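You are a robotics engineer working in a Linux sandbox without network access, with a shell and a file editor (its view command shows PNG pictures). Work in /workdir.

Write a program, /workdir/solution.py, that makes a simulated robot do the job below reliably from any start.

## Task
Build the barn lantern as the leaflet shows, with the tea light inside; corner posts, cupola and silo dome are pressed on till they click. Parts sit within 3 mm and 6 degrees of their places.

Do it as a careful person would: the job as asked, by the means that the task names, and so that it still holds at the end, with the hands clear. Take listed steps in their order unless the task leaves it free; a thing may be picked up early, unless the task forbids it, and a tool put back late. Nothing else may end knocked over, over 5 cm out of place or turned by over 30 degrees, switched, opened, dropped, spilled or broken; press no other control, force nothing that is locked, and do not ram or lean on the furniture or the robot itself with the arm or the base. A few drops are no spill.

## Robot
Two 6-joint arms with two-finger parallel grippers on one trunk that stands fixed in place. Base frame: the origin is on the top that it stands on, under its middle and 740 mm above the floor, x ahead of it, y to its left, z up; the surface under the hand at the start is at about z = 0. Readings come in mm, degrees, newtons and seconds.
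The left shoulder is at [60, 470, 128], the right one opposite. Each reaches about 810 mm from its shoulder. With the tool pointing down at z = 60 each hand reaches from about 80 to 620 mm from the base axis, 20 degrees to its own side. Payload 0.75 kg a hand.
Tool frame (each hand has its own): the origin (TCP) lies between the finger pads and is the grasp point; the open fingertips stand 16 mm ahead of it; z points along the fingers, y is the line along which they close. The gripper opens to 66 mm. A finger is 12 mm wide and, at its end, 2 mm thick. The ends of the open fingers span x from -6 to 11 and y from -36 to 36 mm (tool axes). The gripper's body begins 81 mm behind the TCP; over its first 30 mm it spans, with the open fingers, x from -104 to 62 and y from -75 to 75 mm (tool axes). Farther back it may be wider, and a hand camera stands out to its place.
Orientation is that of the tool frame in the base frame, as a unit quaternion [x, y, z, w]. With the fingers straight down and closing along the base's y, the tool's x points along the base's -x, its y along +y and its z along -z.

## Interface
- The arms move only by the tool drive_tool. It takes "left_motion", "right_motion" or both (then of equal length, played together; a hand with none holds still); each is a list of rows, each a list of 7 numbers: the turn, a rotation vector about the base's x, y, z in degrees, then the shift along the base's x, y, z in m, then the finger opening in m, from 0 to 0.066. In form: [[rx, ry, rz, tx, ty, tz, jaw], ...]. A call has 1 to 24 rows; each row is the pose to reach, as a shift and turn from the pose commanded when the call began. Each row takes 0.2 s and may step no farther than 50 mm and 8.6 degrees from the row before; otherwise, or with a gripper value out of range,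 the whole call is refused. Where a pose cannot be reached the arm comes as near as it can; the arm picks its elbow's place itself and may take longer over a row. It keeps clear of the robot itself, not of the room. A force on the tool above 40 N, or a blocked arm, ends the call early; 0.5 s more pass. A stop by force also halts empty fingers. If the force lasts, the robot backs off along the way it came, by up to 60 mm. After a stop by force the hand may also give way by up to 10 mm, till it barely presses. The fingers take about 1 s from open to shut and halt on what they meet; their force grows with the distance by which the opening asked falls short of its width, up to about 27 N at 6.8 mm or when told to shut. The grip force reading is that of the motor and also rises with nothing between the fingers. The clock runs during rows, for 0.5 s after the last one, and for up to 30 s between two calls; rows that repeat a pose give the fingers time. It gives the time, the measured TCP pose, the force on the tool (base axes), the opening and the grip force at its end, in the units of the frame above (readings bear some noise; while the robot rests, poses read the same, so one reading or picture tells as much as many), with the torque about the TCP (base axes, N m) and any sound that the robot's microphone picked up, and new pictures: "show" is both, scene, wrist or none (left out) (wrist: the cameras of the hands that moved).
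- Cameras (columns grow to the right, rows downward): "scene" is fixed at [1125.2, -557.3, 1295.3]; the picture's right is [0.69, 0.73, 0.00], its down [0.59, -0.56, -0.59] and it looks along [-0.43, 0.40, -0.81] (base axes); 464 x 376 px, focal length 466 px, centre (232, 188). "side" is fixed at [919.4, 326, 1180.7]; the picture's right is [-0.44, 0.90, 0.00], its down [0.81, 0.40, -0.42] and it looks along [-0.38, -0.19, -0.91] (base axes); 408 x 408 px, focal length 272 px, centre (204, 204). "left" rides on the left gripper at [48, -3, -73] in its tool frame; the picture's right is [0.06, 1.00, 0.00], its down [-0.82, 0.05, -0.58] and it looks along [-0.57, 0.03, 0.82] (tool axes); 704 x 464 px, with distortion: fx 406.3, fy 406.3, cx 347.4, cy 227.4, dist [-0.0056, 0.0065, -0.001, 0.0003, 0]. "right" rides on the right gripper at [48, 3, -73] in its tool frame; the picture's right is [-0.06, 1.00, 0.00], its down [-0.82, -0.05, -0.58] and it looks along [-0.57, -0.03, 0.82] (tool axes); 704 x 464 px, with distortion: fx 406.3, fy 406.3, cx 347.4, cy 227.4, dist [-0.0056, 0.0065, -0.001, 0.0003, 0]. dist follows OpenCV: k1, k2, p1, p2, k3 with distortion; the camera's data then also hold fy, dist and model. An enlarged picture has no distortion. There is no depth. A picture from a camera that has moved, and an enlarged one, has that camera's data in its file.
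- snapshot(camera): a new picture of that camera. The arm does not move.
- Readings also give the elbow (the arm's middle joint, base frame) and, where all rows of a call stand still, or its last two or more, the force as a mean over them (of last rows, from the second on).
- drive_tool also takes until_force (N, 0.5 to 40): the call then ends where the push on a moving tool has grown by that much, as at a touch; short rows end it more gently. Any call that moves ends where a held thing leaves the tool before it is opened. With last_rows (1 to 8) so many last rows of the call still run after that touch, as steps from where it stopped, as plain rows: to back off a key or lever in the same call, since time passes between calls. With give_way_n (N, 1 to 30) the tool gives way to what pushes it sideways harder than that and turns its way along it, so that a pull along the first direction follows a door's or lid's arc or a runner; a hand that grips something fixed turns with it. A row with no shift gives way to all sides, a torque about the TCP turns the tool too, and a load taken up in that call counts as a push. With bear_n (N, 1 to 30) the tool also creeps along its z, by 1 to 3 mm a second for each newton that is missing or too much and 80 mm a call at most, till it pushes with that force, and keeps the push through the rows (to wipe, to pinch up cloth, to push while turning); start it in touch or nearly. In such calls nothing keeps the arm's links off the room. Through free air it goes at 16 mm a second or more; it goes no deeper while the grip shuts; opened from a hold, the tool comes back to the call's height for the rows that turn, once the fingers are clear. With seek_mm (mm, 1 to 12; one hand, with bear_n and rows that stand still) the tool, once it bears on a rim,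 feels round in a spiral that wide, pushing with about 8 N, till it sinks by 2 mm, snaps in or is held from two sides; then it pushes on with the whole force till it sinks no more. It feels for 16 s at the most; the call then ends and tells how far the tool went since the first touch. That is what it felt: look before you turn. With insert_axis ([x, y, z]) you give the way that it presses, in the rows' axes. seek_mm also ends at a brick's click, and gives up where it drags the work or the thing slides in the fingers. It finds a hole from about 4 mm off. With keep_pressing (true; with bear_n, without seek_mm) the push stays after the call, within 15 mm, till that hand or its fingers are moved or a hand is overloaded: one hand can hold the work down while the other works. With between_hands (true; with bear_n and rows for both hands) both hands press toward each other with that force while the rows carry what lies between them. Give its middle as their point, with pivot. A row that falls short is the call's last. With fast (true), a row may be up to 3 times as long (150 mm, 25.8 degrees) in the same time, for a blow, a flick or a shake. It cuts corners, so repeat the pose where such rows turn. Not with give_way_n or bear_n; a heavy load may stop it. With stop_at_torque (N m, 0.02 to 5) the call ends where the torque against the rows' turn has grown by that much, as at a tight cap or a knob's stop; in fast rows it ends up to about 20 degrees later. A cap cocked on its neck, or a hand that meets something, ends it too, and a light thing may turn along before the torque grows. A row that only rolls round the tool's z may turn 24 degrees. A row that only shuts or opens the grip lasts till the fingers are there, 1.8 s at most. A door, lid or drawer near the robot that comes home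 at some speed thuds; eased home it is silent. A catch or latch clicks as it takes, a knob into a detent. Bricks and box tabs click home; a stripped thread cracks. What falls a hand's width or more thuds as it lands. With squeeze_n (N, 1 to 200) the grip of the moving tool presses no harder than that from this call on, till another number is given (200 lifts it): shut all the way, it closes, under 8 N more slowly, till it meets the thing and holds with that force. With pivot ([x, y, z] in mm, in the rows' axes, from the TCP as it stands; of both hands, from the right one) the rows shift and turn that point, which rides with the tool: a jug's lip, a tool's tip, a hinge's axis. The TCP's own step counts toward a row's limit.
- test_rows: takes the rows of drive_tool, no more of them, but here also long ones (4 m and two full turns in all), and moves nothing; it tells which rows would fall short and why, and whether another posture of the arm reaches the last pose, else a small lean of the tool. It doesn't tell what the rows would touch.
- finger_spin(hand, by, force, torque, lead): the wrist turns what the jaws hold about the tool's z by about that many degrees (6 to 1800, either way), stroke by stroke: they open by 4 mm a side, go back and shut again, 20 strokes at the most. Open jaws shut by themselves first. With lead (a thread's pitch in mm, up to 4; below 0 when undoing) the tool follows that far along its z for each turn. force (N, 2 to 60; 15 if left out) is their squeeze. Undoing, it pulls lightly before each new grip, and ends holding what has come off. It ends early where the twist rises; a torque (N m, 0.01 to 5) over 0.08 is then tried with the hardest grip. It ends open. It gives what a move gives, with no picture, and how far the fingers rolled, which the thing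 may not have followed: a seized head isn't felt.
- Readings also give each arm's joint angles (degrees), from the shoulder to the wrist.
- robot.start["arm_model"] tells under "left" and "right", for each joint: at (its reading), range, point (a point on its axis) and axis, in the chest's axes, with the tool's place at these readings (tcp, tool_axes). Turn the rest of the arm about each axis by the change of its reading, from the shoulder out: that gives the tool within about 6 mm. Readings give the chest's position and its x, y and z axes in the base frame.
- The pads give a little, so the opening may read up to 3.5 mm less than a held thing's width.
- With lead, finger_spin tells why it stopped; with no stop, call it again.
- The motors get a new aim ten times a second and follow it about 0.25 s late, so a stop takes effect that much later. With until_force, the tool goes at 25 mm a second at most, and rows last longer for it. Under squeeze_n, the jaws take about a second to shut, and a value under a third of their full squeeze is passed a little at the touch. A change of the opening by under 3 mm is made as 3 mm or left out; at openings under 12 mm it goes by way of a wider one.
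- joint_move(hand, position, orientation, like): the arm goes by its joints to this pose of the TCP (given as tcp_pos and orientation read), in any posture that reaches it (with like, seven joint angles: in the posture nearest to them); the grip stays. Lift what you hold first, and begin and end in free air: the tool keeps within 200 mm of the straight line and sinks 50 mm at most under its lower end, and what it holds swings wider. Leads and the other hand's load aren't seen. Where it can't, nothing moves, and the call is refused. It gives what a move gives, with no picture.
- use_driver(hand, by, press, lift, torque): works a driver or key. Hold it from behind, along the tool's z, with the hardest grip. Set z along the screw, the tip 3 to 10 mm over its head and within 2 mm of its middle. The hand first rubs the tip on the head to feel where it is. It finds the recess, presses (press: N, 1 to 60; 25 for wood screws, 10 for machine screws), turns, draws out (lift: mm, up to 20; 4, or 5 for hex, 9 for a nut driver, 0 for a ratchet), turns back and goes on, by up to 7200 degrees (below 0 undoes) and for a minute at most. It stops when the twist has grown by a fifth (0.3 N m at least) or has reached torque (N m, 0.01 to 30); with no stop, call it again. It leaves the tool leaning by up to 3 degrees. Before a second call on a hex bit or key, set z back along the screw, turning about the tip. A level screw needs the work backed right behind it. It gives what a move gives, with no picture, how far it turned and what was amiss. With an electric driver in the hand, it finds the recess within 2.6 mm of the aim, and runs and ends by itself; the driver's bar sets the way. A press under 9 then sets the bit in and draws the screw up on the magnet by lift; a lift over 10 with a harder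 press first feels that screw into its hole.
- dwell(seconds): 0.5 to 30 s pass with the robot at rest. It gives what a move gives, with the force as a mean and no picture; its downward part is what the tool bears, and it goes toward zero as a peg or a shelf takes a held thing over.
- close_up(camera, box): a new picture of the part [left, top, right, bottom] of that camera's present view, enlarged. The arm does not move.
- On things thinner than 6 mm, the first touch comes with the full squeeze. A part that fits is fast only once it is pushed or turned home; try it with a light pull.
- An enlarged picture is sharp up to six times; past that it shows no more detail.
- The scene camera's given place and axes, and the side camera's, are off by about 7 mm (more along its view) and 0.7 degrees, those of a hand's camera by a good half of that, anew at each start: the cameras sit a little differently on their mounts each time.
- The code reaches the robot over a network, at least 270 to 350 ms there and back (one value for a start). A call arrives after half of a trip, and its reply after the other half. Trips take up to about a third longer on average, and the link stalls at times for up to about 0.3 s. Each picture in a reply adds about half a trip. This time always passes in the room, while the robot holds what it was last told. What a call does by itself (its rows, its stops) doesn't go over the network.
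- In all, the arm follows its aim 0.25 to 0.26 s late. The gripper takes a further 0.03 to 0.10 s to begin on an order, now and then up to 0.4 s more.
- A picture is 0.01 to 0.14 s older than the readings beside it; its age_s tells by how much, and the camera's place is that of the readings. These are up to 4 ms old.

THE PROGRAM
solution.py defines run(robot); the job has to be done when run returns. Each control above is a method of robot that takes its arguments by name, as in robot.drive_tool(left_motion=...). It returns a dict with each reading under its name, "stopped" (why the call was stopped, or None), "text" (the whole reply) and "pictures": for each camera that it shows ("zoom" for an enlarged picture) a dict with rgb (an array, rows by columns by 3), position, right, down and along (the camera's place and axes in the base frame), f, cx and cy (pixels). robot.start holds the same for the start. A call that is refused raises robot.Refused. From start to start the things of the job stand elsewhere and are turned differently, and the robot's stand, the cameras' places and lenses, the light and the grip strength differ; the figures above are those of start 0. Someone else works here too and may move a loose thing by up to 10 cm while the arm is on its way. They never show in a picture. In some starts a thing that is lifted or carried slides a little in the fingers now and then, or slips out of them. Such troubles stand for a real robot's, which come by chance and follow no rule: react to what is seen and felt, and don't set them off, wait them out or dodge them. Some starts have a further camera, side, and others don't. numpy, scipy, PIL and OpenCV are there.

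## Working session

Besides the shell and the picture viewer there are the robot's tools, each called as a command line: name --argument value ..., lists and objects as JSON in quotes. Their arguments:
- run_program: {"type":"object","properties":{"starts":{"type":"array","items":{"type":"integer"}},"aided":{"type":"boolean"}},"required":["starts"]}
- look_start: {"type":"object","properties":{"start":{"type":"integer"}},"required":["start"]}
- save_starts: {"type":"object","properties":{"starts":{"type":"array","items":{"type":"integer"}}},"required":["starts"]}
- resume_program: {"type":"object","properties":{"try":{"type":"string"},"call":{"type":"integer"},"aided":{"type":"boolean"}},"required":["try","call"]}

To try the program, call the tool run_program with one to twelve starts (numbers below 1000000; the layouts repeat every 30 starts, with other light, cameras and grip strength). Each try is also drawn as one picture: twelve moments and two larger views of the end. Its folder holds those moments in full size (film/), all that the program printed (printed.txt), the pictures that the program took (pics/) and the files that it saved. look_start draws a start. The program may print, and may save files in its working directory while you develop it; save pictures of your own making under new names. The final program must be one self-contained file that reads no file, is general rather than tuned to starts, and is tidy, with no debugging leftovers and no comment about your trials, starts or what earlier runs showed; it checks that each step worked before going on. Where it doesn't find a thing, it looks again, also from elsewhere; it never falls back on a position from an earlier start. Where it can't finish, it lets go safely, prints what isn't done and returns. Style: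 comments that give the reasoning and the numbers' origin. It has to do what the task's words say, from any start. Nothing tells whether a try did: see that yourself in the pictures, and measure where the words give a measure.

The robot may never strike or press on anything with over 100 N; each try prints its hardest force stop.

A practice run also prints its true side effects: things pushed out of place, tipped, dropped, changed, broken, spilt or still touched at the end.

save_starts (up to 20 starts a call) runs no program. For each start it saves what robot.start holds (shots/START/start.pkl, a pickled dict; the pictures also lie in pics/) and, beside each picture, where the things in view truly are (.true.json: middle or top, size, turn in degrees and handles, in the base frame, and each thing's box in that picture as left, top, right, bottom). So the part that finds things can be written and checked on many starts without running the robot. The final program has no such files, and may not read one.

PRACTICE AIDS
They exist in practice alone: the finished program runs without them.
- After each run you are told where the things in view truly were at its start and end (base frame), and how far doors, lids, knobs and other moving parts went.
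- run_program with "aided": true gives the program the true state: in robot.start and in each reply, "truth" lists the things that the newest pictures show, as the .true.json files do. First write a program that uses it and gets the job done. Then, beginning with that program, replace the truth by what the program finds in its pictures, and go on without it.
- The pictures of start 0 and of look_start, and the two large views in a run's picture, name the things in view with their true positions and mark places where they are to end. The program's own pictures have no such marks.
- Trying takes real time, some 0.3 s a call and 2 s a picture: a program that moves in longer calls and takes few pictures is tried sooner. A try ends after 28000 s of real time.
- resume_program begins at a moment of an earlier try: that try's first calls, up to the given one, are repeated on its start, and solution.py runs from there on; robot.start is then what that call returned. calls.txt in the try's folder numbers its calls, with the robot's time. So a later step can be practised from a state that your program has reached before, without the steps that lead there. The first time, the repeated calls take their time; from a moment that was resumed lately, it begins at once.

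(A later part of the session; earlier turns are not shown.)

View /workdir/tmp/a.png

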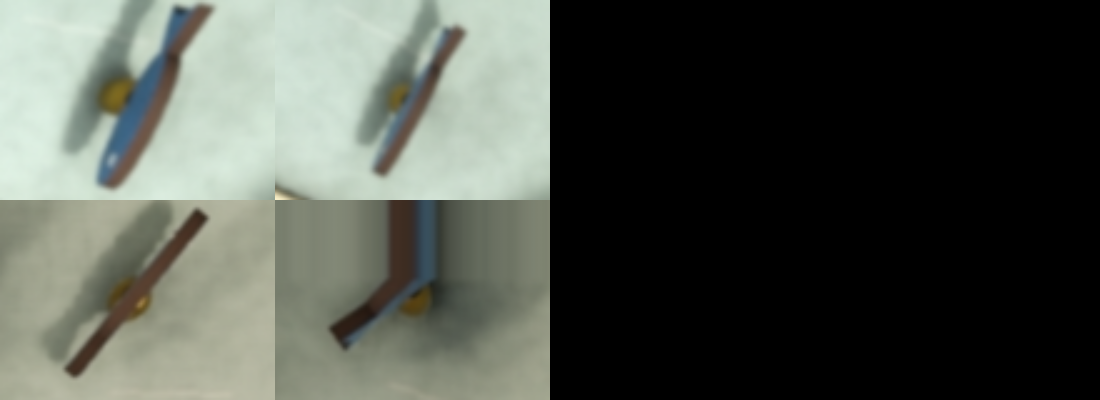

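```bash
cd /workdir && ls && wc -l src/*.py && cat build.sh
```

```text
build.sh
data
dev
mont.py
n.sh
pics
runs
shots
solution.py
src
start0
tmp
    74 src/01_geom.py
   143 src/02_shape.py
   244 src/03_parts.py
   301 src/04_fit.py
    69 src/05_kin.py
   101 src/06_arm.py
   197 src/07_hand.py
   113 src/08_bench.py
   337 src/09_eyes.py
   264 src/10_plan.py
   248 src/11_build.py
    13 src/12_job.py
  2104 total
#!/bin/bash
# build.sh [extra dev files]  -> solution.py
cd /workdir; cat src/*.py "$@" > solution.py; python3 -c "import ast;ast.parse(open('solution.py').read())"; wc -l solution.py
```

```bash
cd /workdir && cat src/09_eyes.py
```

```text
# ----------------------------------------------------------------------------
# Finding things, and finding out where the cameras and hands truly are
# ----------------------------------------------------------------------------

SURE = 0.68                                   # agreement of a true match; chance reaches about 0.55
CERTAIN = 0.85
LEVEL = (15, 15, 0.01, 0.01, 0.01, 5)         # the play of what lies flat on the table
LOOSE = (5, 5, 3, 8, 8, 15)                   # the play of a part, which may lean on a tray's edge
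SEATED = (1, 1, 1, 1.5, 1.5, 1.5)
HELD = (3, 1.5, 3, 4, 10, 4)                  # in the tool's axes; a part swivels most about the closing line


def around(centre, reach, step, heights=(0,)):
    return lattice(centre[0] + steps(reach[0], step), centre[1] + steps(reach[1], step), heights)


def yawed(middle, reach, step):
    return [turn("z", middle + yaw) for yaw in steps(reach, step)]


class Eyes:
    def __init__(self, robot, bench):
        self.bench = bench
        self.scene = Camera(robot, "scene", Frame(camera_pose(robot.start["pictures"]["scene"])))
        self.laden = {}
        for side, tray in bench.trays.items():  # a tray is easiest to know together with what stands in it
            shape = Shape()
            shape.add(tray.shape, np.eye(4))
            for name, T in tray_layout(side):
                shape.add(KIT[name].shape, T)
            self.laden[tray] = Frame(np.eye(4), tray, shape.finish(50))

    def overview(self, point=None, half=0.0):
        return View(self.scene.take(point, half), self.scene.lens.camera, self.bench.screens())

    def visit(self, hand, point, distances=(300, 380), elevations=(45, 60, 75), liking=lambda q, eyes: 0):
        """Takes the hand to where it sees the point. Tells whether it found such a place."""
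        q, cost, eyes = hand.viewpoints(point, distances, elevations)
        order = np.argsort(cost + np.abs((q - hand.q) / hand.PACE).max(1) / 40 - liking(q, eyes)) if len(q) else []
        free = (q[i] for i in order if hand.clearance(q[i], 66, enough=20) >= 20)
        for path in filter(None, map(hand.route, itertools.islice(free, 12))):
            hand.follow(path)
            if hand.jaw < 66:
                hand.fingers(66)
            return True
        return False

    def survey(self, centre, reach):
        """Views of a stretch of the table, from the hand on that side and from the scene camera."""
        hand = self.bench.free_hand(centre)
        hand.other.park()
        views = []
        for k, x in enumerate(centre[0] + np.linspace(-1, 1, int(reach[0] // 80) + 1) * 0.62 * reach[0]):
            for y in (centre[1] + np.linspace(-1, 1, max(int(reach[1] // 110), 2)) * 0.45 * reach[1])[::(-1) ** k]:
                point = np.array([x, y, 20])
                steep = lambda q, eyes: 3 * unit(eyes - point)[:, 2] - np.linalg.norm(eyes - point, axis=1) / 200
                views += hand.look() if self.visit(hand, point, liking=steep) else []
        hand.park()
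        return views + [self.overview(np.r_[centre[:2], 20], max(reach))]

    def find_fixtures(self):
        """Finds the base, the trays and the leaflet in the scene camera's picture."""
        bench, view = self.bench, self.overview()
        for thing, centre, reach, turns in (
                (bench.base, (510, 0), (200, 300), yawed(0, 180, 7.5)),
                (bench.leaflet, (290, 0), (150, 250), yawed(0, 33, 3)),
                *[(tray, (500, 290 * side), (180, 250), yawed(0, 36, 4)) for side, tray in bench.trays.items()]):
            body, matches = self.laden.get(thing, thing), []
            for hint in search([view], body, turns, around(centre, reach, 7), LEVEL, [], 6, 250):
                closer = self.overview(apply(hint.pose, body.shape.middle), 1.2 * body.shape.radius)
                matches += search([closer], body, yawed(yaw_of(hint.pose), 6, 2), around(hint.pose[:2, 3], (21, 21), 3),
                                  LEVEL, [], 2.5, tries=2)[:1]
                if matches[-1].agreement > SURE:
                    break
            thing.local, thing.known = max(matches, key=lambda match: match.sharpness).pose, True

    def fit_mount(self, hand, views):
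        """A hand camera sits up to 12 mm off its told place; its own open fingers show where."""
        pair = Shape()
        for finger in gripper(None, hand.gap)[:2]:
            pair.add(finger.shape, finger.local)
        pair.finish(50).middle = PAD
        # In the mean of several pictures, the fingers stand dark against a blur.
        grey = np.mean([view.rgb for view in views], axis=(0, 3))
        level = cv2.threshold(np.uint8(grey), 0, 255, cv2.THRESH_OTSU)[0]
        shadow = View(dict(views[0].picture, rgb=np.dstack([np.clip(grey - level, -20, 15)] * 3)), Frame(hand.told_mount))
        match = search([shadow], Frame(np.eye(4), None, pair), [shift(0, 0, z) for z in steps(18, 2)],
                       around((0, 0), (14, 12), 1), (5, 5, 5, 0.4, 0.4, 0.4), [], 1.2)[0]
        return inv(match.pose) @ hand.told_mount

    def sight_base(self, hand, seen):
        """Looks at the base from a posture unlike those before. Returns the view and the camera's pose on the base."""
        base = self.bench.base
        if seen:
            liking = lambda q, eyes: np.linalg.norm((q[:, None] - seen) / (15, 20, 25, 40, 30, 60), axis=2).min(1)
        else:
            liking = lambda q, eyes: 3 * unit(eyes - base.middle)[:, 2]
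        self.visit(hand, base.middle, (220, 300, 380)[len(seen) < 3:], (35, 50, 65, 80), liking)
        view, reach = hand.look()[0], 100 if len(seen) < 2 else 60
        places = around(base.world[:2, 3], (reach, reach), 4, (-16, 0, 16))
        match = search([view], base, yawed(yaw_of(base.world), 9, 3), places, (20, 20, 20, 4, 4, 4),
                       self.bench.things(), 3.5, 250, 2)[0]
        return view, inv(match.pose) @ view.camera.world if match.agreement > SURE else None

    def solve_arms(self, sightings, mounts):
        """Joint offsets, foot poses, camera turns and the base's pose that explain all sightings best."""
        base, hands = self.bench.base, self.bench.hands
        spread, start = np.tile([1.5, 2, 2, 3, 3, 3, 5, 5, 2, 0.5, 0.5, 0.3, 0.3, 0.3], 2), base.local

        def misses(x):
            base.local = start @ flat(x[-3], x[-2], 0, x[-1])
            for hand, v in zip(hands, (x[:-3] * spread).reshape(2, -1)):
                foot = pose(hand.link.shoulder)
                hand.offsets, hand.root = v[:6], foot @ twist(np.r_[v[6:11], 0]) @ inv(foot)
                hand.mount.local = pose(PAD) @ twist(np.r_[0, 0, 0, v[11:]]) @ pose(-PAD) @ mounts[hand]
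                hand.frame.local = hand.tool
            errors = np.array([untwist(inv(base.local) @ hand.place(q) @ hand.mount.local @ inv(camera))
                               for hand, q, camera in sightings]) / (0.4, 0.4, 0.4, 0.2, 0.2, 0.12)
            # Gear play puts a posture off now and then; such a sighting counts for little.
            errors /= (1 + (errors ** 2).mean(1, keepdims=True) / 4) ** 0.3
            return np.r_[errors.ravel(), x[:-3]]

        self.unknowns = least_squares(misses, np.r_[self.unknowns[:-3], 0, 0, 0], xtol=1e-4, max_nfev=25).x
        return np.abs(misses(self.unknowns)[:-len(spread)]).reshape(-1, 6).max(1)

    def calibrate(self):
        """The hands are some degrees from where they are read; views of the base tell by how much.

        Tells whether all sightings and the scene camera agree in the end.
        """
        bench, base, camera = self.bench, self.bench.base, self.scene.lens.camera
        for hand in bench.hands:
            hand.fingers(66)
        mounts, sightings = {hand: self.fit_mount(hand, hand.look()) for hand in bench.hands}, []
        self.unknowns, as_seen = np.zeros(31), base.middle
        for hand in sorted(bench.hands, key=lambda hand: np.linalg.norm(hand.link.shoulder - base.middle)):
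            seen, views, first = [], [], len(sightings)
            while len(sightings) < first + 9:
                if len(seen) == 16:
                    return False
                view, sighting = self.sight_base(hand, seen)
                seen.append(hand.q)
                views.append(view)
                if sighting is not None:
                    sightings.append((hand, hand.q, sighting))
                    mounts[hand], before = self.fit_mount(hand, views), base.world
                    misses = self.solve_arms(sightings, mounts)
                    for thing in bench.leaflet, *bench.trays.values():  # the scene camera erred alike on these
                        thing.local = base.world @ inv(before) @ thing.local
            hand.park()
            if np.median(misses[first:]) > 3:
                return False
        told = camera.local
        swing = np.degrees(np.cross(unit(as_seen - told[:3, 3]), unit(base.middle - told[:3, 3])))
        camera.local = pose(told[:3, 3], (twist(np.r_[0, 0, 0, swing]) @ told)[:3, :3])
        return agreement(fit([self.overview(base.middle, 130)], [base], {camera: (7, 7, 15, 0.7, 0.7, 0.7)},
                             bench.things(), (6, 3, 1.5)), base) > SURE

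    def locate(self, part, views, centre, reach):
        """Seeks a part in these views, in every way that it can lie. Returns the agreement; 0 if not found."""
        kind, others = part.kind, [thing for thing in self.bench.things() if thing is not part]
        places = around(centre, reach, 4 if kind.shape.radius > 45 else 3)
        raised = places + self.bench.ground(places)[:, None] * UP
        # It may sit in a holder or in a seat, which the shapes have no holes for.
        homes = [tray.world @ T for side, tray in self.bench.trays.items() for name, T in tray_layout(side)
                 if name == part.name] + [seat.world for seat in self.bench.next_seats() if seat.name == part.name]
        matches = [search(views, part, [T], np.zeros((1, 3)), SEATED, others, 1.5)[0] for T in homes]
        twins = [other.middle for other in others if other.name == part.name]
        anew = lambda match: all(np.linalg.norm(apply(match.pose, kind.shape.middle) - at) > 8 for at in twins)
        leaning = [(turn("y", 18), places)] * (kind.ways == Kind.ROUND)  # with one side on a tray's edge
        for R, spots in [(R, raised) for R in kind.rests] + leaning:
            ways = kind.ways if abs(R[2, 2]) > 0.99 else 1
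            yaws = np.arange(0, 360 / ways, max(5, min(15, 320 // kind.shape.radius)))
            turns = [resting(kind.shape, turn("z", yaw) @ R) for yaw in yaws]
            if kind.hue:
                middles = spots + apply(turns[0], kind.shape.middle)
                spots = spots[sum(view.shows(middles, others) * (view.tinted(middles, kind.hue) - 0.45) for view in views) > 0]
            if len(spots) and all(match.agreement < CERTAIN for match in filter(anew, matches)):
                matches += [match for match in search(views, part, turns, spots, LOOSE, others, 2.5, 200)
                            if separation([Frame(match.pose, None, kind.shape)], others) > -4.5]
        best = max(filter(anew, matches), key=lambda match: match.sharpness * match.agreement, default=None)
        part.known = bool(best and best.agreement > SURE)
        if part.known:
            part.put(best.pose)
        return best.agreement if part.known else 0.0

    def take_stock(self):
        """Finds everything on the table."""
        bench, camera = self.bench, self.scene.lens.camera
        told, grow = camera.local, bench.leaflet.grow
        with bench.keeping_high():
            bench.leaflet.grow = 40  # before the calibration, a hand may be that far off
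            for _ in range(4):
                camera.local = told
                bench.park()
                self.find_fixtures()
                if self.calibrate():
                    break
            else:
                raise Setback("the cameras don't agree on where the base stands")
            self.find_fixtures()
            bench.leaflet.grow = 20
            views = sum((self.survey(tray.middle - (30, 0, 0), (230, 220)) for tray in bench.trays.values()), [])
            bench.leaflet.grow = grow
        fixtures = [bench.base, bench.leaflet, *self.laden.values()]
        free = dict.fromkeys([bench.base, bench.leaflet, *bench.trays.values()], LEVEL)
        fit(views, fixtures, {**free, **cameras_of(views), camera: (5, 5, 10, 0.3, 0.3, 0.3)}, fixtures, (4, 2, 1))
        for side, tray in bench.trays.items():
            for name, holder in tray_layout(side):
                part = next(part for part in bench.loose(name) if not part.known)
                share, part.local = refit(views, part, tray.world @ holder, SEATED, bench.things(), (2.5, 1))
                part.known = share > SURE
        unsure = [part for part in sorted(bench.parts, key=lambda part: -part.shape.radius)
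                  if not part.known and self.locate(part, views, (470, 0), (280, 620)) < CERTAIN]
        for part in sorted(unsure, key=lambda part: part.known):
            with contextlib.suppress(Setback):  # it is sought again when it is needed
                if not (part.known and self.check_part(bench.free_hand(part.middle), part)):
                    self.seek(part)

    def close_looks(self, hand, bodies, count=2, elevations=(20, 35, 50, 65)):
        """Whole and enlarged views of these bodies, from where they are hidden least and from unlike sides."""
        points = np.vstack([apply(b.world, b.shape.cloud[::len(b.shape.cloud) // 25]) for b in bodies])
        centre = (points.min(0) + points.max(0)) / 2
        hiders = [thing for thing in self.bench.things() if thing not in bodies] + hand.other.bodies()[:5]
        views = []

        def liking(q, eyes):
            spots, index = np.unique(eyes.round(1), axis=0, return_inverse=True)
            shown = unhidden(np.tile(points, (len(spots), 1)), np.repeat(spots, len(points), 0), hiders)
            shown = shown.reshape(len(spots), -1).mean(1)
            across = [np.linalg.norm(np.cross(unit(spots - centre), unit(view.eye - centre)), axis=1) for view in views]
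            across = np.min(across, axis=0) if views else 0
            return (5 * shown / max(shown.max(), 0.1) + 4 * across
                    - np.linalg.norm(spots - centre, axis=1) / 200 - 2 * unit(spots - centre)[:, 2] ** 4)[index.ravel()]

        for _ in range(count):
            if self.visit(hand, centre, (180, 240, 320, 400), elevations, liking):
                views += self.look_at(hand, bodies)
        return views

    def inspect(self, hand, bodies):
        """Close looks from this hand, or else from the other one, or at least from the scene camera."""
        for looker in hand, hand.other:
            if not looker.load:
                looker.other.park()
                if views := self.close_looks(looker, bodies, elevations=(30, 45, 60, 75)):
                    return views
        return [self.overview(bodies[0].middle, 130)]

    def look_at(self, hand, bodies):
        corners = np.vstack([apply(body.world, body.shape.corners) for body in bodies])
        centre = (corners.min(0) + corners.max(0)) / 2
        return hand.look(centre, (1000, np.linalg.norm(corners - centre, axis=1).max() + 8))

    def gauge(self, views, part, seat=None, guesses=()):
        """Fits a part from where it is believed to be, or else from other guesses. Tells whether it is seen.

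        With a seat, the lantern is fitted along with it, so that the cameras' errors cancel between them.
        """
        bench, holder = self.bench, part.parent
        seen, free = [part], cameras_of(views)
        if seat and seat.parent:
            seen += bench.lantern()
            free.update({**dict.fromkeys(seat.parent.chain(), SEATED), bench.base: np.divide(LEVEL, 5)})
        start, outcomes = {frame: frame.local for frame in (part, *free)}, []
        for guess in part.world, *guesses:
            pivot = Frame(holder.world @ pose(PAD) if holder else pose(apply(guess, part.shape.middle)))
            part.put(guess, pivot)
            report = fit(views, seen, {pivot: HELD if holder else LOOSE, **free}, bench.things(), (5, 2.5, 1.2, 0.6))
            part.put(part.world, holder)
            outcomes.append((agreement(report, part), report, {frame: frame.local for frame in start}))
            for frame in start:
                frame.local = start[frame]
            if outcomes[-1][0] > CERTAIN:
                break
        share, report, poses = max(outcomes, key=lambda outcome: outcome[0])
        if share > SURE:
            for frame in poses:
                frame.local = poses[frame]
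        if refuted(report, *seen[1:]):
            bench.base.doubted = True
            raise Setback("the base is no longer where it was")
        return share > SURE

    def check_base(self, hand):
        """Looks closely where the base stands; from afar first, if it may have been moved."""
        bench, base = self.bench, self.bench.base

        def found(views, reach, yaw):
            match = search(views, base, yawed(yaw_of(base.world), yaw, 3), around(base.middle, (reach, reach), 4),
                           LEVEL, bench.things(), 3, tries=3)[0]
            if match.agreement > SURE:
                base.put(match.pose)
            return match.agreement > SURE

        if base.doubted:
            bench.park()
            found([self.overview(base.middle, 230)], 130, 180)
        views = self.inspect(hand, [base])
        base.doubted = not (found(views, 20, 12) or found(views, 130, 180))
        if base.doubted:
            raise Setback("the base is not to be seen")

    def check_part(self, hand, part):
        """Looks closely at a loose part. Tells whether it lies as it was believed to."""
        part.doubted = not self.gauge(self.inspect(hand, [part]), part)
        if part.kind.ways == Kind.ROUND:  # turned so that one of its pinches closes level
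            part.put(part.world @ turn("z", np.degrees(np.arctan2(part.world[2, 1], part.world[2, 0]))))
        return not part.doubted

    def seek(self, part):
        """Looks for a part that has fallen or been moved: around where it was last, then all over the table."""
        bench = self.bench
        stretches = [((430, y), (300, 330)) for y in sorted((-330, 330), key=lambda y: abs(y - part.middle[1]))]
        for centre, reach in [(part.middle, (130, 130))] * bool(part.known) + stretches:
            bench.park()
            with bench.keeping_high():
                views = self.survey(centre, reach)
            if self.locate(part, views, centre, reach) and self.check_part(bench.free_hand(part.middle), part):
                return
        part.known = part.doubted = False
        raise Setback(f"the {part.name} is not to be seen")

    def watch(self, views):
        """Follows what somebody has moved, lest a hand runs into it. Tells whether anything was moved."""
        bench, moved = self.bench, False
        for part in [part for part in bench.loose() if part.known and part.kind.stands]:
            before, middle = part.local, part.middle
            gone = refuted(fit(views, [part], {part: (3, 3, 3, 2, 2, 2)}, bench.things(), (4, 2)), part)
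            if gone and self.locate(part, [*views, self.overview(middle, 150)], middle, (130, 130)) > 0.75 \
                    and np.linalg.norm(part.middle - middle) > 8:
                moved = part.doubted = True
            else:
                part.local, part.known = before, True
        return moved
```

```bash
cd /workdir && cat src/04_fit.py
```

```text
# ----------------------------------------------------------------------------
# Vision: poses are fitted so that the shapes' lines lie on the pictures' edges
# ----------------------------------------------------------------------------

class Frame:
    """A pose in its parent's frame. With a shape it is a body that can be seen and touched."""

    def __init__(self, local, parent=None, shape=None, grow=-0.15):
        self.local, self.parent, self.shape = local, parent, shape
        self.grow = grow  # how much larger it counts, where it hides things or is to be kept clear of

    @property
    def world(self):
        return self.local if self.parent is None else self.parent.world @ self.local

    def put(self, world, parent=None):
        self.parent = parent
        self.local = world if parent is None else inv(parent.world) @ world

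    def chain(self):
        return [self] + (self.parent.chain() if self.parent else [])

    @property
    def middle(self):
        return apply(self.world, self.shape.middle)


def camera_pose(picture):
    axes = np.c_[picture["right"], picture["down"], picture["along"]]
    return pose(picture["position"], Rotation.from_matrix(axes).as_matrix())


def unhidden(points, eyes, bodies, own=None):
    """Which points have none of these bodies between them and their eye."""
    eyes, free = np.broadcast_to(eyes, points.shape), np.ones(len(points), bool)
    for body in dict.fromkeys(bodies):
        back, grow = inv(body.world), -0.15 if body is own else body.grow
        free[free] = ~body.shape.hides(apply(back, points[free]), apply(back, eyes[free]), grow)
    return free


class View:
    """A picture, the frame of its camera, and the robot's pieces that stood in the way."""
    BINS = 8

    def __init__(self, picture, camera, screens=()):
        self.picture, self.camera, self.screens = picture, camera, list(screens)
        self.rgb = np.asarray(picture["rgb"])
        self.f = np.array([picture["f"], picture.get("fy", picture["f"])], float)
        self.centre = np.array([picture["cx"], picture["cy"]]) - 0.5  # array index of the axis
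        self.dist = np.array(picture["dist"], float) if picture.get("dist") is not None else None
        self.size = np.array(self.rgb.shape[1::-1])
        self.smooth = cv2.GaussianBlur(self.rgb.astype(np.float32), (0, 0), 0.8)
        self.maps = {}

    @property
    def eye(self):
        return self.camera.world[:3, 3]

    def pixels(self, P):
        """Pixels of points given in the camera's frame."""
        xy = P[..., :2] / np.maximum(P[..., 2:], 1.0)
        if self.dist is not None:
            k1, k2, p1, p2, k3 = self.dist
            x, y = np.clip(xy[..., 0], -2, 2), np.clip(xy[..., 1], -2, 2)
            r2 = x * x + y * y
            xy = xy * (1 + r2 * (k1 + r2 * (k2 + r2 * k3)))[..., None] + np.stack(
                [2 * p1 * x * y + p2 * (r2 + 2 * x * x), p1 * (r2 + 2 * y * y) + 2 * p2 * x * y], -1)
        return xy * self.f + self.centre

    def project(self, points):
        return self.pixels(apply(inv(self.camera.world), points))

    def on_plane(self, pixels, z):
        """Where the rays of these pixels meet the level plane at z."""
        T = self.camera.world
        xy = (np.asarray(pixels, float).reshape(-1, 2) - self.centre) / self.f
        rays = np.c_[xy, np.ones(len(xy))] @ T[:3, :3].T
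        return T[:3, 3] + rays * ((z - T[2, 3]) / np.minimum(rays[:, 2:], -0.02))

    def inside(self, uv, margin=2):
        return ((uv > margin) & (uv < self.size - 1 - margin)).all(-1)

    def scale(self, point):
        """Pixels for each millimetre at that point."""
        return self.f[0] / max(apply(inv(self.camera.world), point)[2], 20)

    def shows(self, points, bodies):
        shown = self.inside(self.project(points), 8)
        shown[shown] = unhidden(points[shown], self.eye, [*bodies, *self.screens])
        return shown

    def outline(self, body, bodies, spacing=5.0, limit=500):
        """Points on the body's visible lines (own frame), their pixels and normals in the picture.

        With None for bodies, nothing but the body itself hides any, not even the picture's edge.
        """
        T = inv(self.camera.world) @ body.world
        L = body.shape.lines
        sight = unit(inv(T)[:3, 3] - (L[:, :3] + L[:, 3:6]) / 2)
        f1, f2 = (sight * L[:, 6:9]).sum(1), (sight * L[:, 9:12]).sum(1)
        L = L[(f1 * f2 < 0) | ((L[:, 12] > 0) & (np.maximum(f1, f2) > 0.1))]
        a, b = apply(T, L[:, :3]), apply(T, L[:, 3:6])
        length = np.linalg.norm(self.pixels(a) - self.pixels(b), axis=1) * (np.minimum(a[:, 2], b[:, 2]) > 15)
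        ends = np.r_[0, np.cumsum(length)]
        s = np.arange(spacing / 2, ends[-1], max(spacing, ends[-1] / (8 * limit)))
        i = np.searchsorted(ends, s, "right") - 1
        along = L[i, 3:6] - L[i, :3]
        P = L[i, :3] + along * ((s - ends[i]) / length[i])[:, None]
        uv = self.pixels(apply(T, P))
        keep = np.flatnonzero(self.inside(uv) | (bodies is None))
        keep = keep[::len(keep) // (2 * limit) + 1]
        hiders = [body] if bodies is None else [body, *bodies, *self.screens]
        keep = keep[unhidden(apply(body.world, P[keep]), self.eye, hiders, body)]
        P, uv = P[keep], uv[keep]
        t = unit(self.pixels(apply(T, P + 0.1 * unit(along[keep]))) - uv)
        return P, uv, t[:, ::-1] * (1, -1)

    def edges_across(self, uv, normals, reach):
        """The strongest edges on each search line: offsets in pixels, and strengths from 0 to 1."""
        steps = np.arange(-reach - 2, reach + 3, dtype=float)
        tangents = normals[:, ::-1] * (1, -1)
        profile = 0
        for side in (-1.5, 0, 1.5):
            at = ((uv + side * tangents)[:, None] + steps[:, None] * normals[:, None]).astype(np.float32)
            profile = profile + cv2.remap(self.smooth, at, None, cv2.INTER_LINEAR, borderMode=cv2.BORDER_REPLICATE) / 3
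        slope = np.linalg.norm(profile[:, 2:] - profile[:, :-2], axis=2) / 2
        before, mid, after = slope[:, :-2], slope[:, 1:-1], slope[:, 2:]
        peak = (mid >= before) & (mid > after)
        offset = steps[2:-2] + 0.5 * (before - after) / np.minimum(before - 2 * mid + after, -1e-6) * peak
        # Grain gives slopes up to about 2 grey levels a pixel; from 10 on an edge is beyond doubt.
        strength = np.clip(mid - 1.5, 0, None) * peak
        best = np.argsort(-strength, axis=1)[:, :6]
        strength = np.take_along_axis(strength, best, 1)
        return np.take_along_axis(offset, best, 1), strength / (strength + 4)

    def edge_maps(self, slack):
        """For each direction of a normal, how much of such an edge lies within slack pixels, in per cent."""
        if slack not in self.maps:
            gx, gy = (cv2.Sobel(self.smooth, cv2.CV_32F, *d, scale=1 / 8) for d in ((1, 0), (0, 1)))
            xx, xy, yy = (cv2.GaussianBlur((a * b).sum(2), (0, 0), 0.7) for a, b in ((gx, gx), (gx, gy), (gy, gy)))
            maps = []
            for a in np.arange(self.BINS) * np.pi / self.BINS:
                c, s = np.float32(np.cos(a)), np.float32(np.sin(a))
                across = np.sqrt(np.abs(c * c * xx + 2 * c * s * xy + s * s * yy))
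                along = np.sqrt(np.abs(s * s * xx - 2 * c * s * xy + c * c * yy))
                g = np.clip(across - 2 * along - 0.8, 0, None)
                g = cv2.dilate(g / (g + 4), np.ones((2 * slack - 1,) * 2, np.uint8))
                # Amid clutter an edge is met by chance, so it counts for less there.
                maps.append(cv2.GaussianBlur(g, (0, 0), 0.6 * slack) - 0.6 * cv2.blur(g, (8 * slack + 9,) * 2))
            self.maps[slack] = np.pad(np.int8(100 * np.array(maps)[:, 1:-1, 1:-1]), ((0, 0), (1, 1), (1, 1)))
        return self.maps[slack]

    def tinted(self, points, hue):
        """Which points are seen within about 7 mm of a strong colour with this hue, in degrees."""
        h, s, v = cv2.split(cv2.cvtColor(self.smooth / 255, cv2.COLOR_RGB2HSV))
        mask = np.uint8((np.abs(wrap(h - hue)) < 22) & (s > 0.4) & (v > 0.12))
        mask = cv2.dilate(mask, np.ones((int(14 * self.scale(self.on_plane(self.size / 2, 0)[0])) + 1,) * 2, np.uint8))
        columns, rows = np.clip(self.project(points), 0, self.size - 1).astype(int).T
        return mask[rows, columns] > 0

    def bins(self, normals):
        return np.round(np.arctan2(normals[:, 1], normals[:, 0]) * self.BINS / np.pi).astype(int) % self.BINS


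def scan(views, body, T, shifts, shown, slack):
    """How well the body's lines lie within slack mm of edges, at pose T plus each shift.

    shown tells for each view and shift whether the body would be in sight there.
    """
    total, count = np.zeros(len(shifts)), np.full(len(shifts), 15.0 * len(views) ** 0.5)
    for view, there in zip(views, shown):
        if there.any():
            ghost = Frame(pose(shifts[there].mean(0)) @ T, None, body.shape)
            P, _, normals = view.outline(ghost, None, 3, 60)
            C, (width, height) = view.camera.world, view.size
            maps = view.edge_maps(int(np.clip(round(slack * view.scale(ghost.middle)), 1, 8)))
            near = np.float32(apply(inv(C) @ T, P)) + np.float32(shifts[there] @ C[:3, :3])[:, None]
            depth = np.maximum(near[..., 2], 10) / np.float32(view.f[0])
            u = np.clip((near[..., 0] / depth + np.float32(view.centre[0] + 0.5)).astype(int), 0, width - 1)
            v = np.clip((near[..., 1] / depth + np.float32(view.centre[1] + 0.5)).astype(int), 0, height - 1)
            total[there] += maps.take((view.bins(normals) * height + v) * width + u).sum(1) / 100
            count[there] += len(P)
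    return total / count


def fit(views, seen, free, bodies=(), slack=(3.0, 1.0)):
    """Moves the free frames until the seen bodies' lines lie on edges in all views.

    free maps each frame to how well it is known: six deviations (mm, degrees) about its own axes.
    slack gives for each round how far, in mm, a line may lie from its edge. Every point weighs all
    edges near it, ever more narrowly, so that shadows and clutter lose their pull.
    Returns for each seen body and view the number of points, and the share that lie on an edge.
    """
    column = {f: slice(6 * i, 6 * i + 6) for i, f in enumerate(free)}
    start = {f: f.local.copy() for f in free}
    # Sizes are known only to some tenths of a millimetre, so a small thing's size says little about its distance.
    swell = np.zeros(len(seen))
    prior = 1 / np.r_[np.ravel(list(free.values())), [0.3 / body.shape.radius ** 1.15 for body in seen]] ** 2
    report = {}
    for reach_mm in slack:
        sets = []
        for view, (k, body) in itertools.product(views, enumerate(seen)):
            P, uv, normals = view.outline(body, bodies)
            report[body, view] = (0, 0.0)
            if len(P) >= 4:
                reach = int(np.clip(reach_mm * view.scale(body.middle), 3, 60))
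                offsets, strengths = view.edges_across(uv, normals, reach)
                sets.append((view, k, P, normals, (uv * normals).sum(1)[:, None] + offsets, strengths, reach))
        for step in range(7):
            H = np.diag(prior)
            g = -prior * np.concatenate([untwist(inv(start[f]) @ f.local) for f in free] + [swell])
            for view, k, P, normals, edges, strengths, reach in sets:
                body, C = seen[k], view.camera.world
                W = apply(body.world, P + swell[k] * (P - body.shape.middle))
                Pc = apply(inv(C), W)
                miss = edges - (view.pixels(Pc) * normals).sum(1)[:, None]
                width = max(0.9, 0.15 * view.f[0] / Pc[0, 2], reach * 0.6 ** (step + 1))
                like = strengths * np.exp(-0.5 * (miss / width) ** 2)
                share = like / (like.sum(1, keepdims=True) + 0.12)
                weight = share.sum(1)
                error = (share * miss).sum(1) / (weight + 1e-9)
                # Neighbouring points err alike, hence the extra 1.5 pixels.
                weight = weight / (width + 1.5) ** 2
                n = normals * view.f / Pc[:, 2:]
                pull = np.c_[n, -(n * Pc[:, :2]).sum(1) / Pc[:, 2]] @ C[:3, :3].T
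                J = np.zeros((len(P), len(prior)))
                J[:, k - len(seen)] = (pull * (W - body.middle)).sum(1)
                for sign, frame in ((1, body), (-1, view.camera)):
                    for f in set(frame.chain()) & set(free):
                        F = f.world
                        J[:, column[f]] += sign * np.c_[pull @ F[:3, :3],
                                                        np.radians(np.cross(W - F[:3, 3], pull)) @ F[:3, :3]]
                H += J.T @ (J * weight[:, None])
                g += J.T @ (weight * error)
                near = np.abs(miss) < max(1.6, 0.25 * view.f[0] / Pc[0, 2])
                report[body, view] = (len(P), float(((strengths > 0.15) & near).any(1).mean()))
            change = np.linalg.solve(H, g)
            swell += change[-len(seen):]
            for f in free:
                f.local = f.local @ twist(change[column[f]])
    return report


def tally(report, bodies):
    counts = np.array([v for (body, _), v in report.items() if body in bodies] + [(6, 0.0)])
    return counts[:, 0].sum(), counts.prod(1).sum()


def agreement(report, *bodies):
    """The share of the bodies' lines that fit found on edges; few points count for less."""
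    points, hits = tally(report, bodies)
    return hits / points


def refuted(report, *bodies):
    """Whether enough of the bodies should have been in sight to say that they are not there."""
    points, hits = tally(report, bodies)
    return points > 60 and hits < 0.45 * points


def cameras_of(views):
    """The hands' cameras as free frames, with the play that the calibration leaves them."""
    return {view.camera.parent: (0.6, 0.6, 0.6, 0.2, 0.2, 0.2) for view in views if view.camera.parent}


def refit(views, body, T, play, bodies, slack):
    """Fits the body from pose T on, with play given in the table's axes. Returns agreement and pose."""
    pivot = Frame(pose(apply(T, body.shape.middle)))
    ghost = Frame(inv(pivot.world) @ T, pivot, body.shape)
    cameras = {frame: frame.local for frame in cameras_of(views)}
    report = fit(views, [ghost], {pivot: play, **cameras_of(views)}, [b for b in bodies if b is not body], slack)
    for frame in cameras:  # this is only a trial
        frame.local = cameras[frame]
    return agreement(report, ghost), ghost.world


Match = collections.namedtuple("Match", "sharpness agreement pose")


def search(views, body, turns, places, play, bodies, slack, tile=130.0, tries=6):
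    """Tries the body with each turn at each place, fits the likeliest and returns them, best first."""
    hints = []
    tiles = np.floor((places[:, :2] - places[:, :2].min(0)) / tile) @ (1, 1000)
    others = [b for b in bodies if b is not body]
    for here in (places[tiles == t] for t in np.unique(tiles)):
        shown = [view.shows(here + apply(turns[0], body.shape.middle), others) for view in views]
        for R in turns:
            scores = scan(views, body, R, here, shown, slack)
            hints.append((scores.max(), pose(here[scores.argmax()]) @ R))
    matches, tried = [], []
    for _, T in sorted(hints, key=lambda hint: -hint[0]):
        corners = apply(T, body.shape.corners)
        if len(tried) < tries and all(np.abs(corners - other).max() > 4 * slack for other in tried):
            tried.append(corners)
            share, T = refit(views, body, T, play, bodies, (2 * slack, slack, slack / 2))
            shown = [view.shows(apply(T, [body.shape.middle]), others) for view in views]
            matches.append(Match(scan(views, body, T, np.zeros((1, 3)), shown, 0)[0], share, T))
    return sorted(matches, key=lambda match: -match.sharpness * match.agreement)
```

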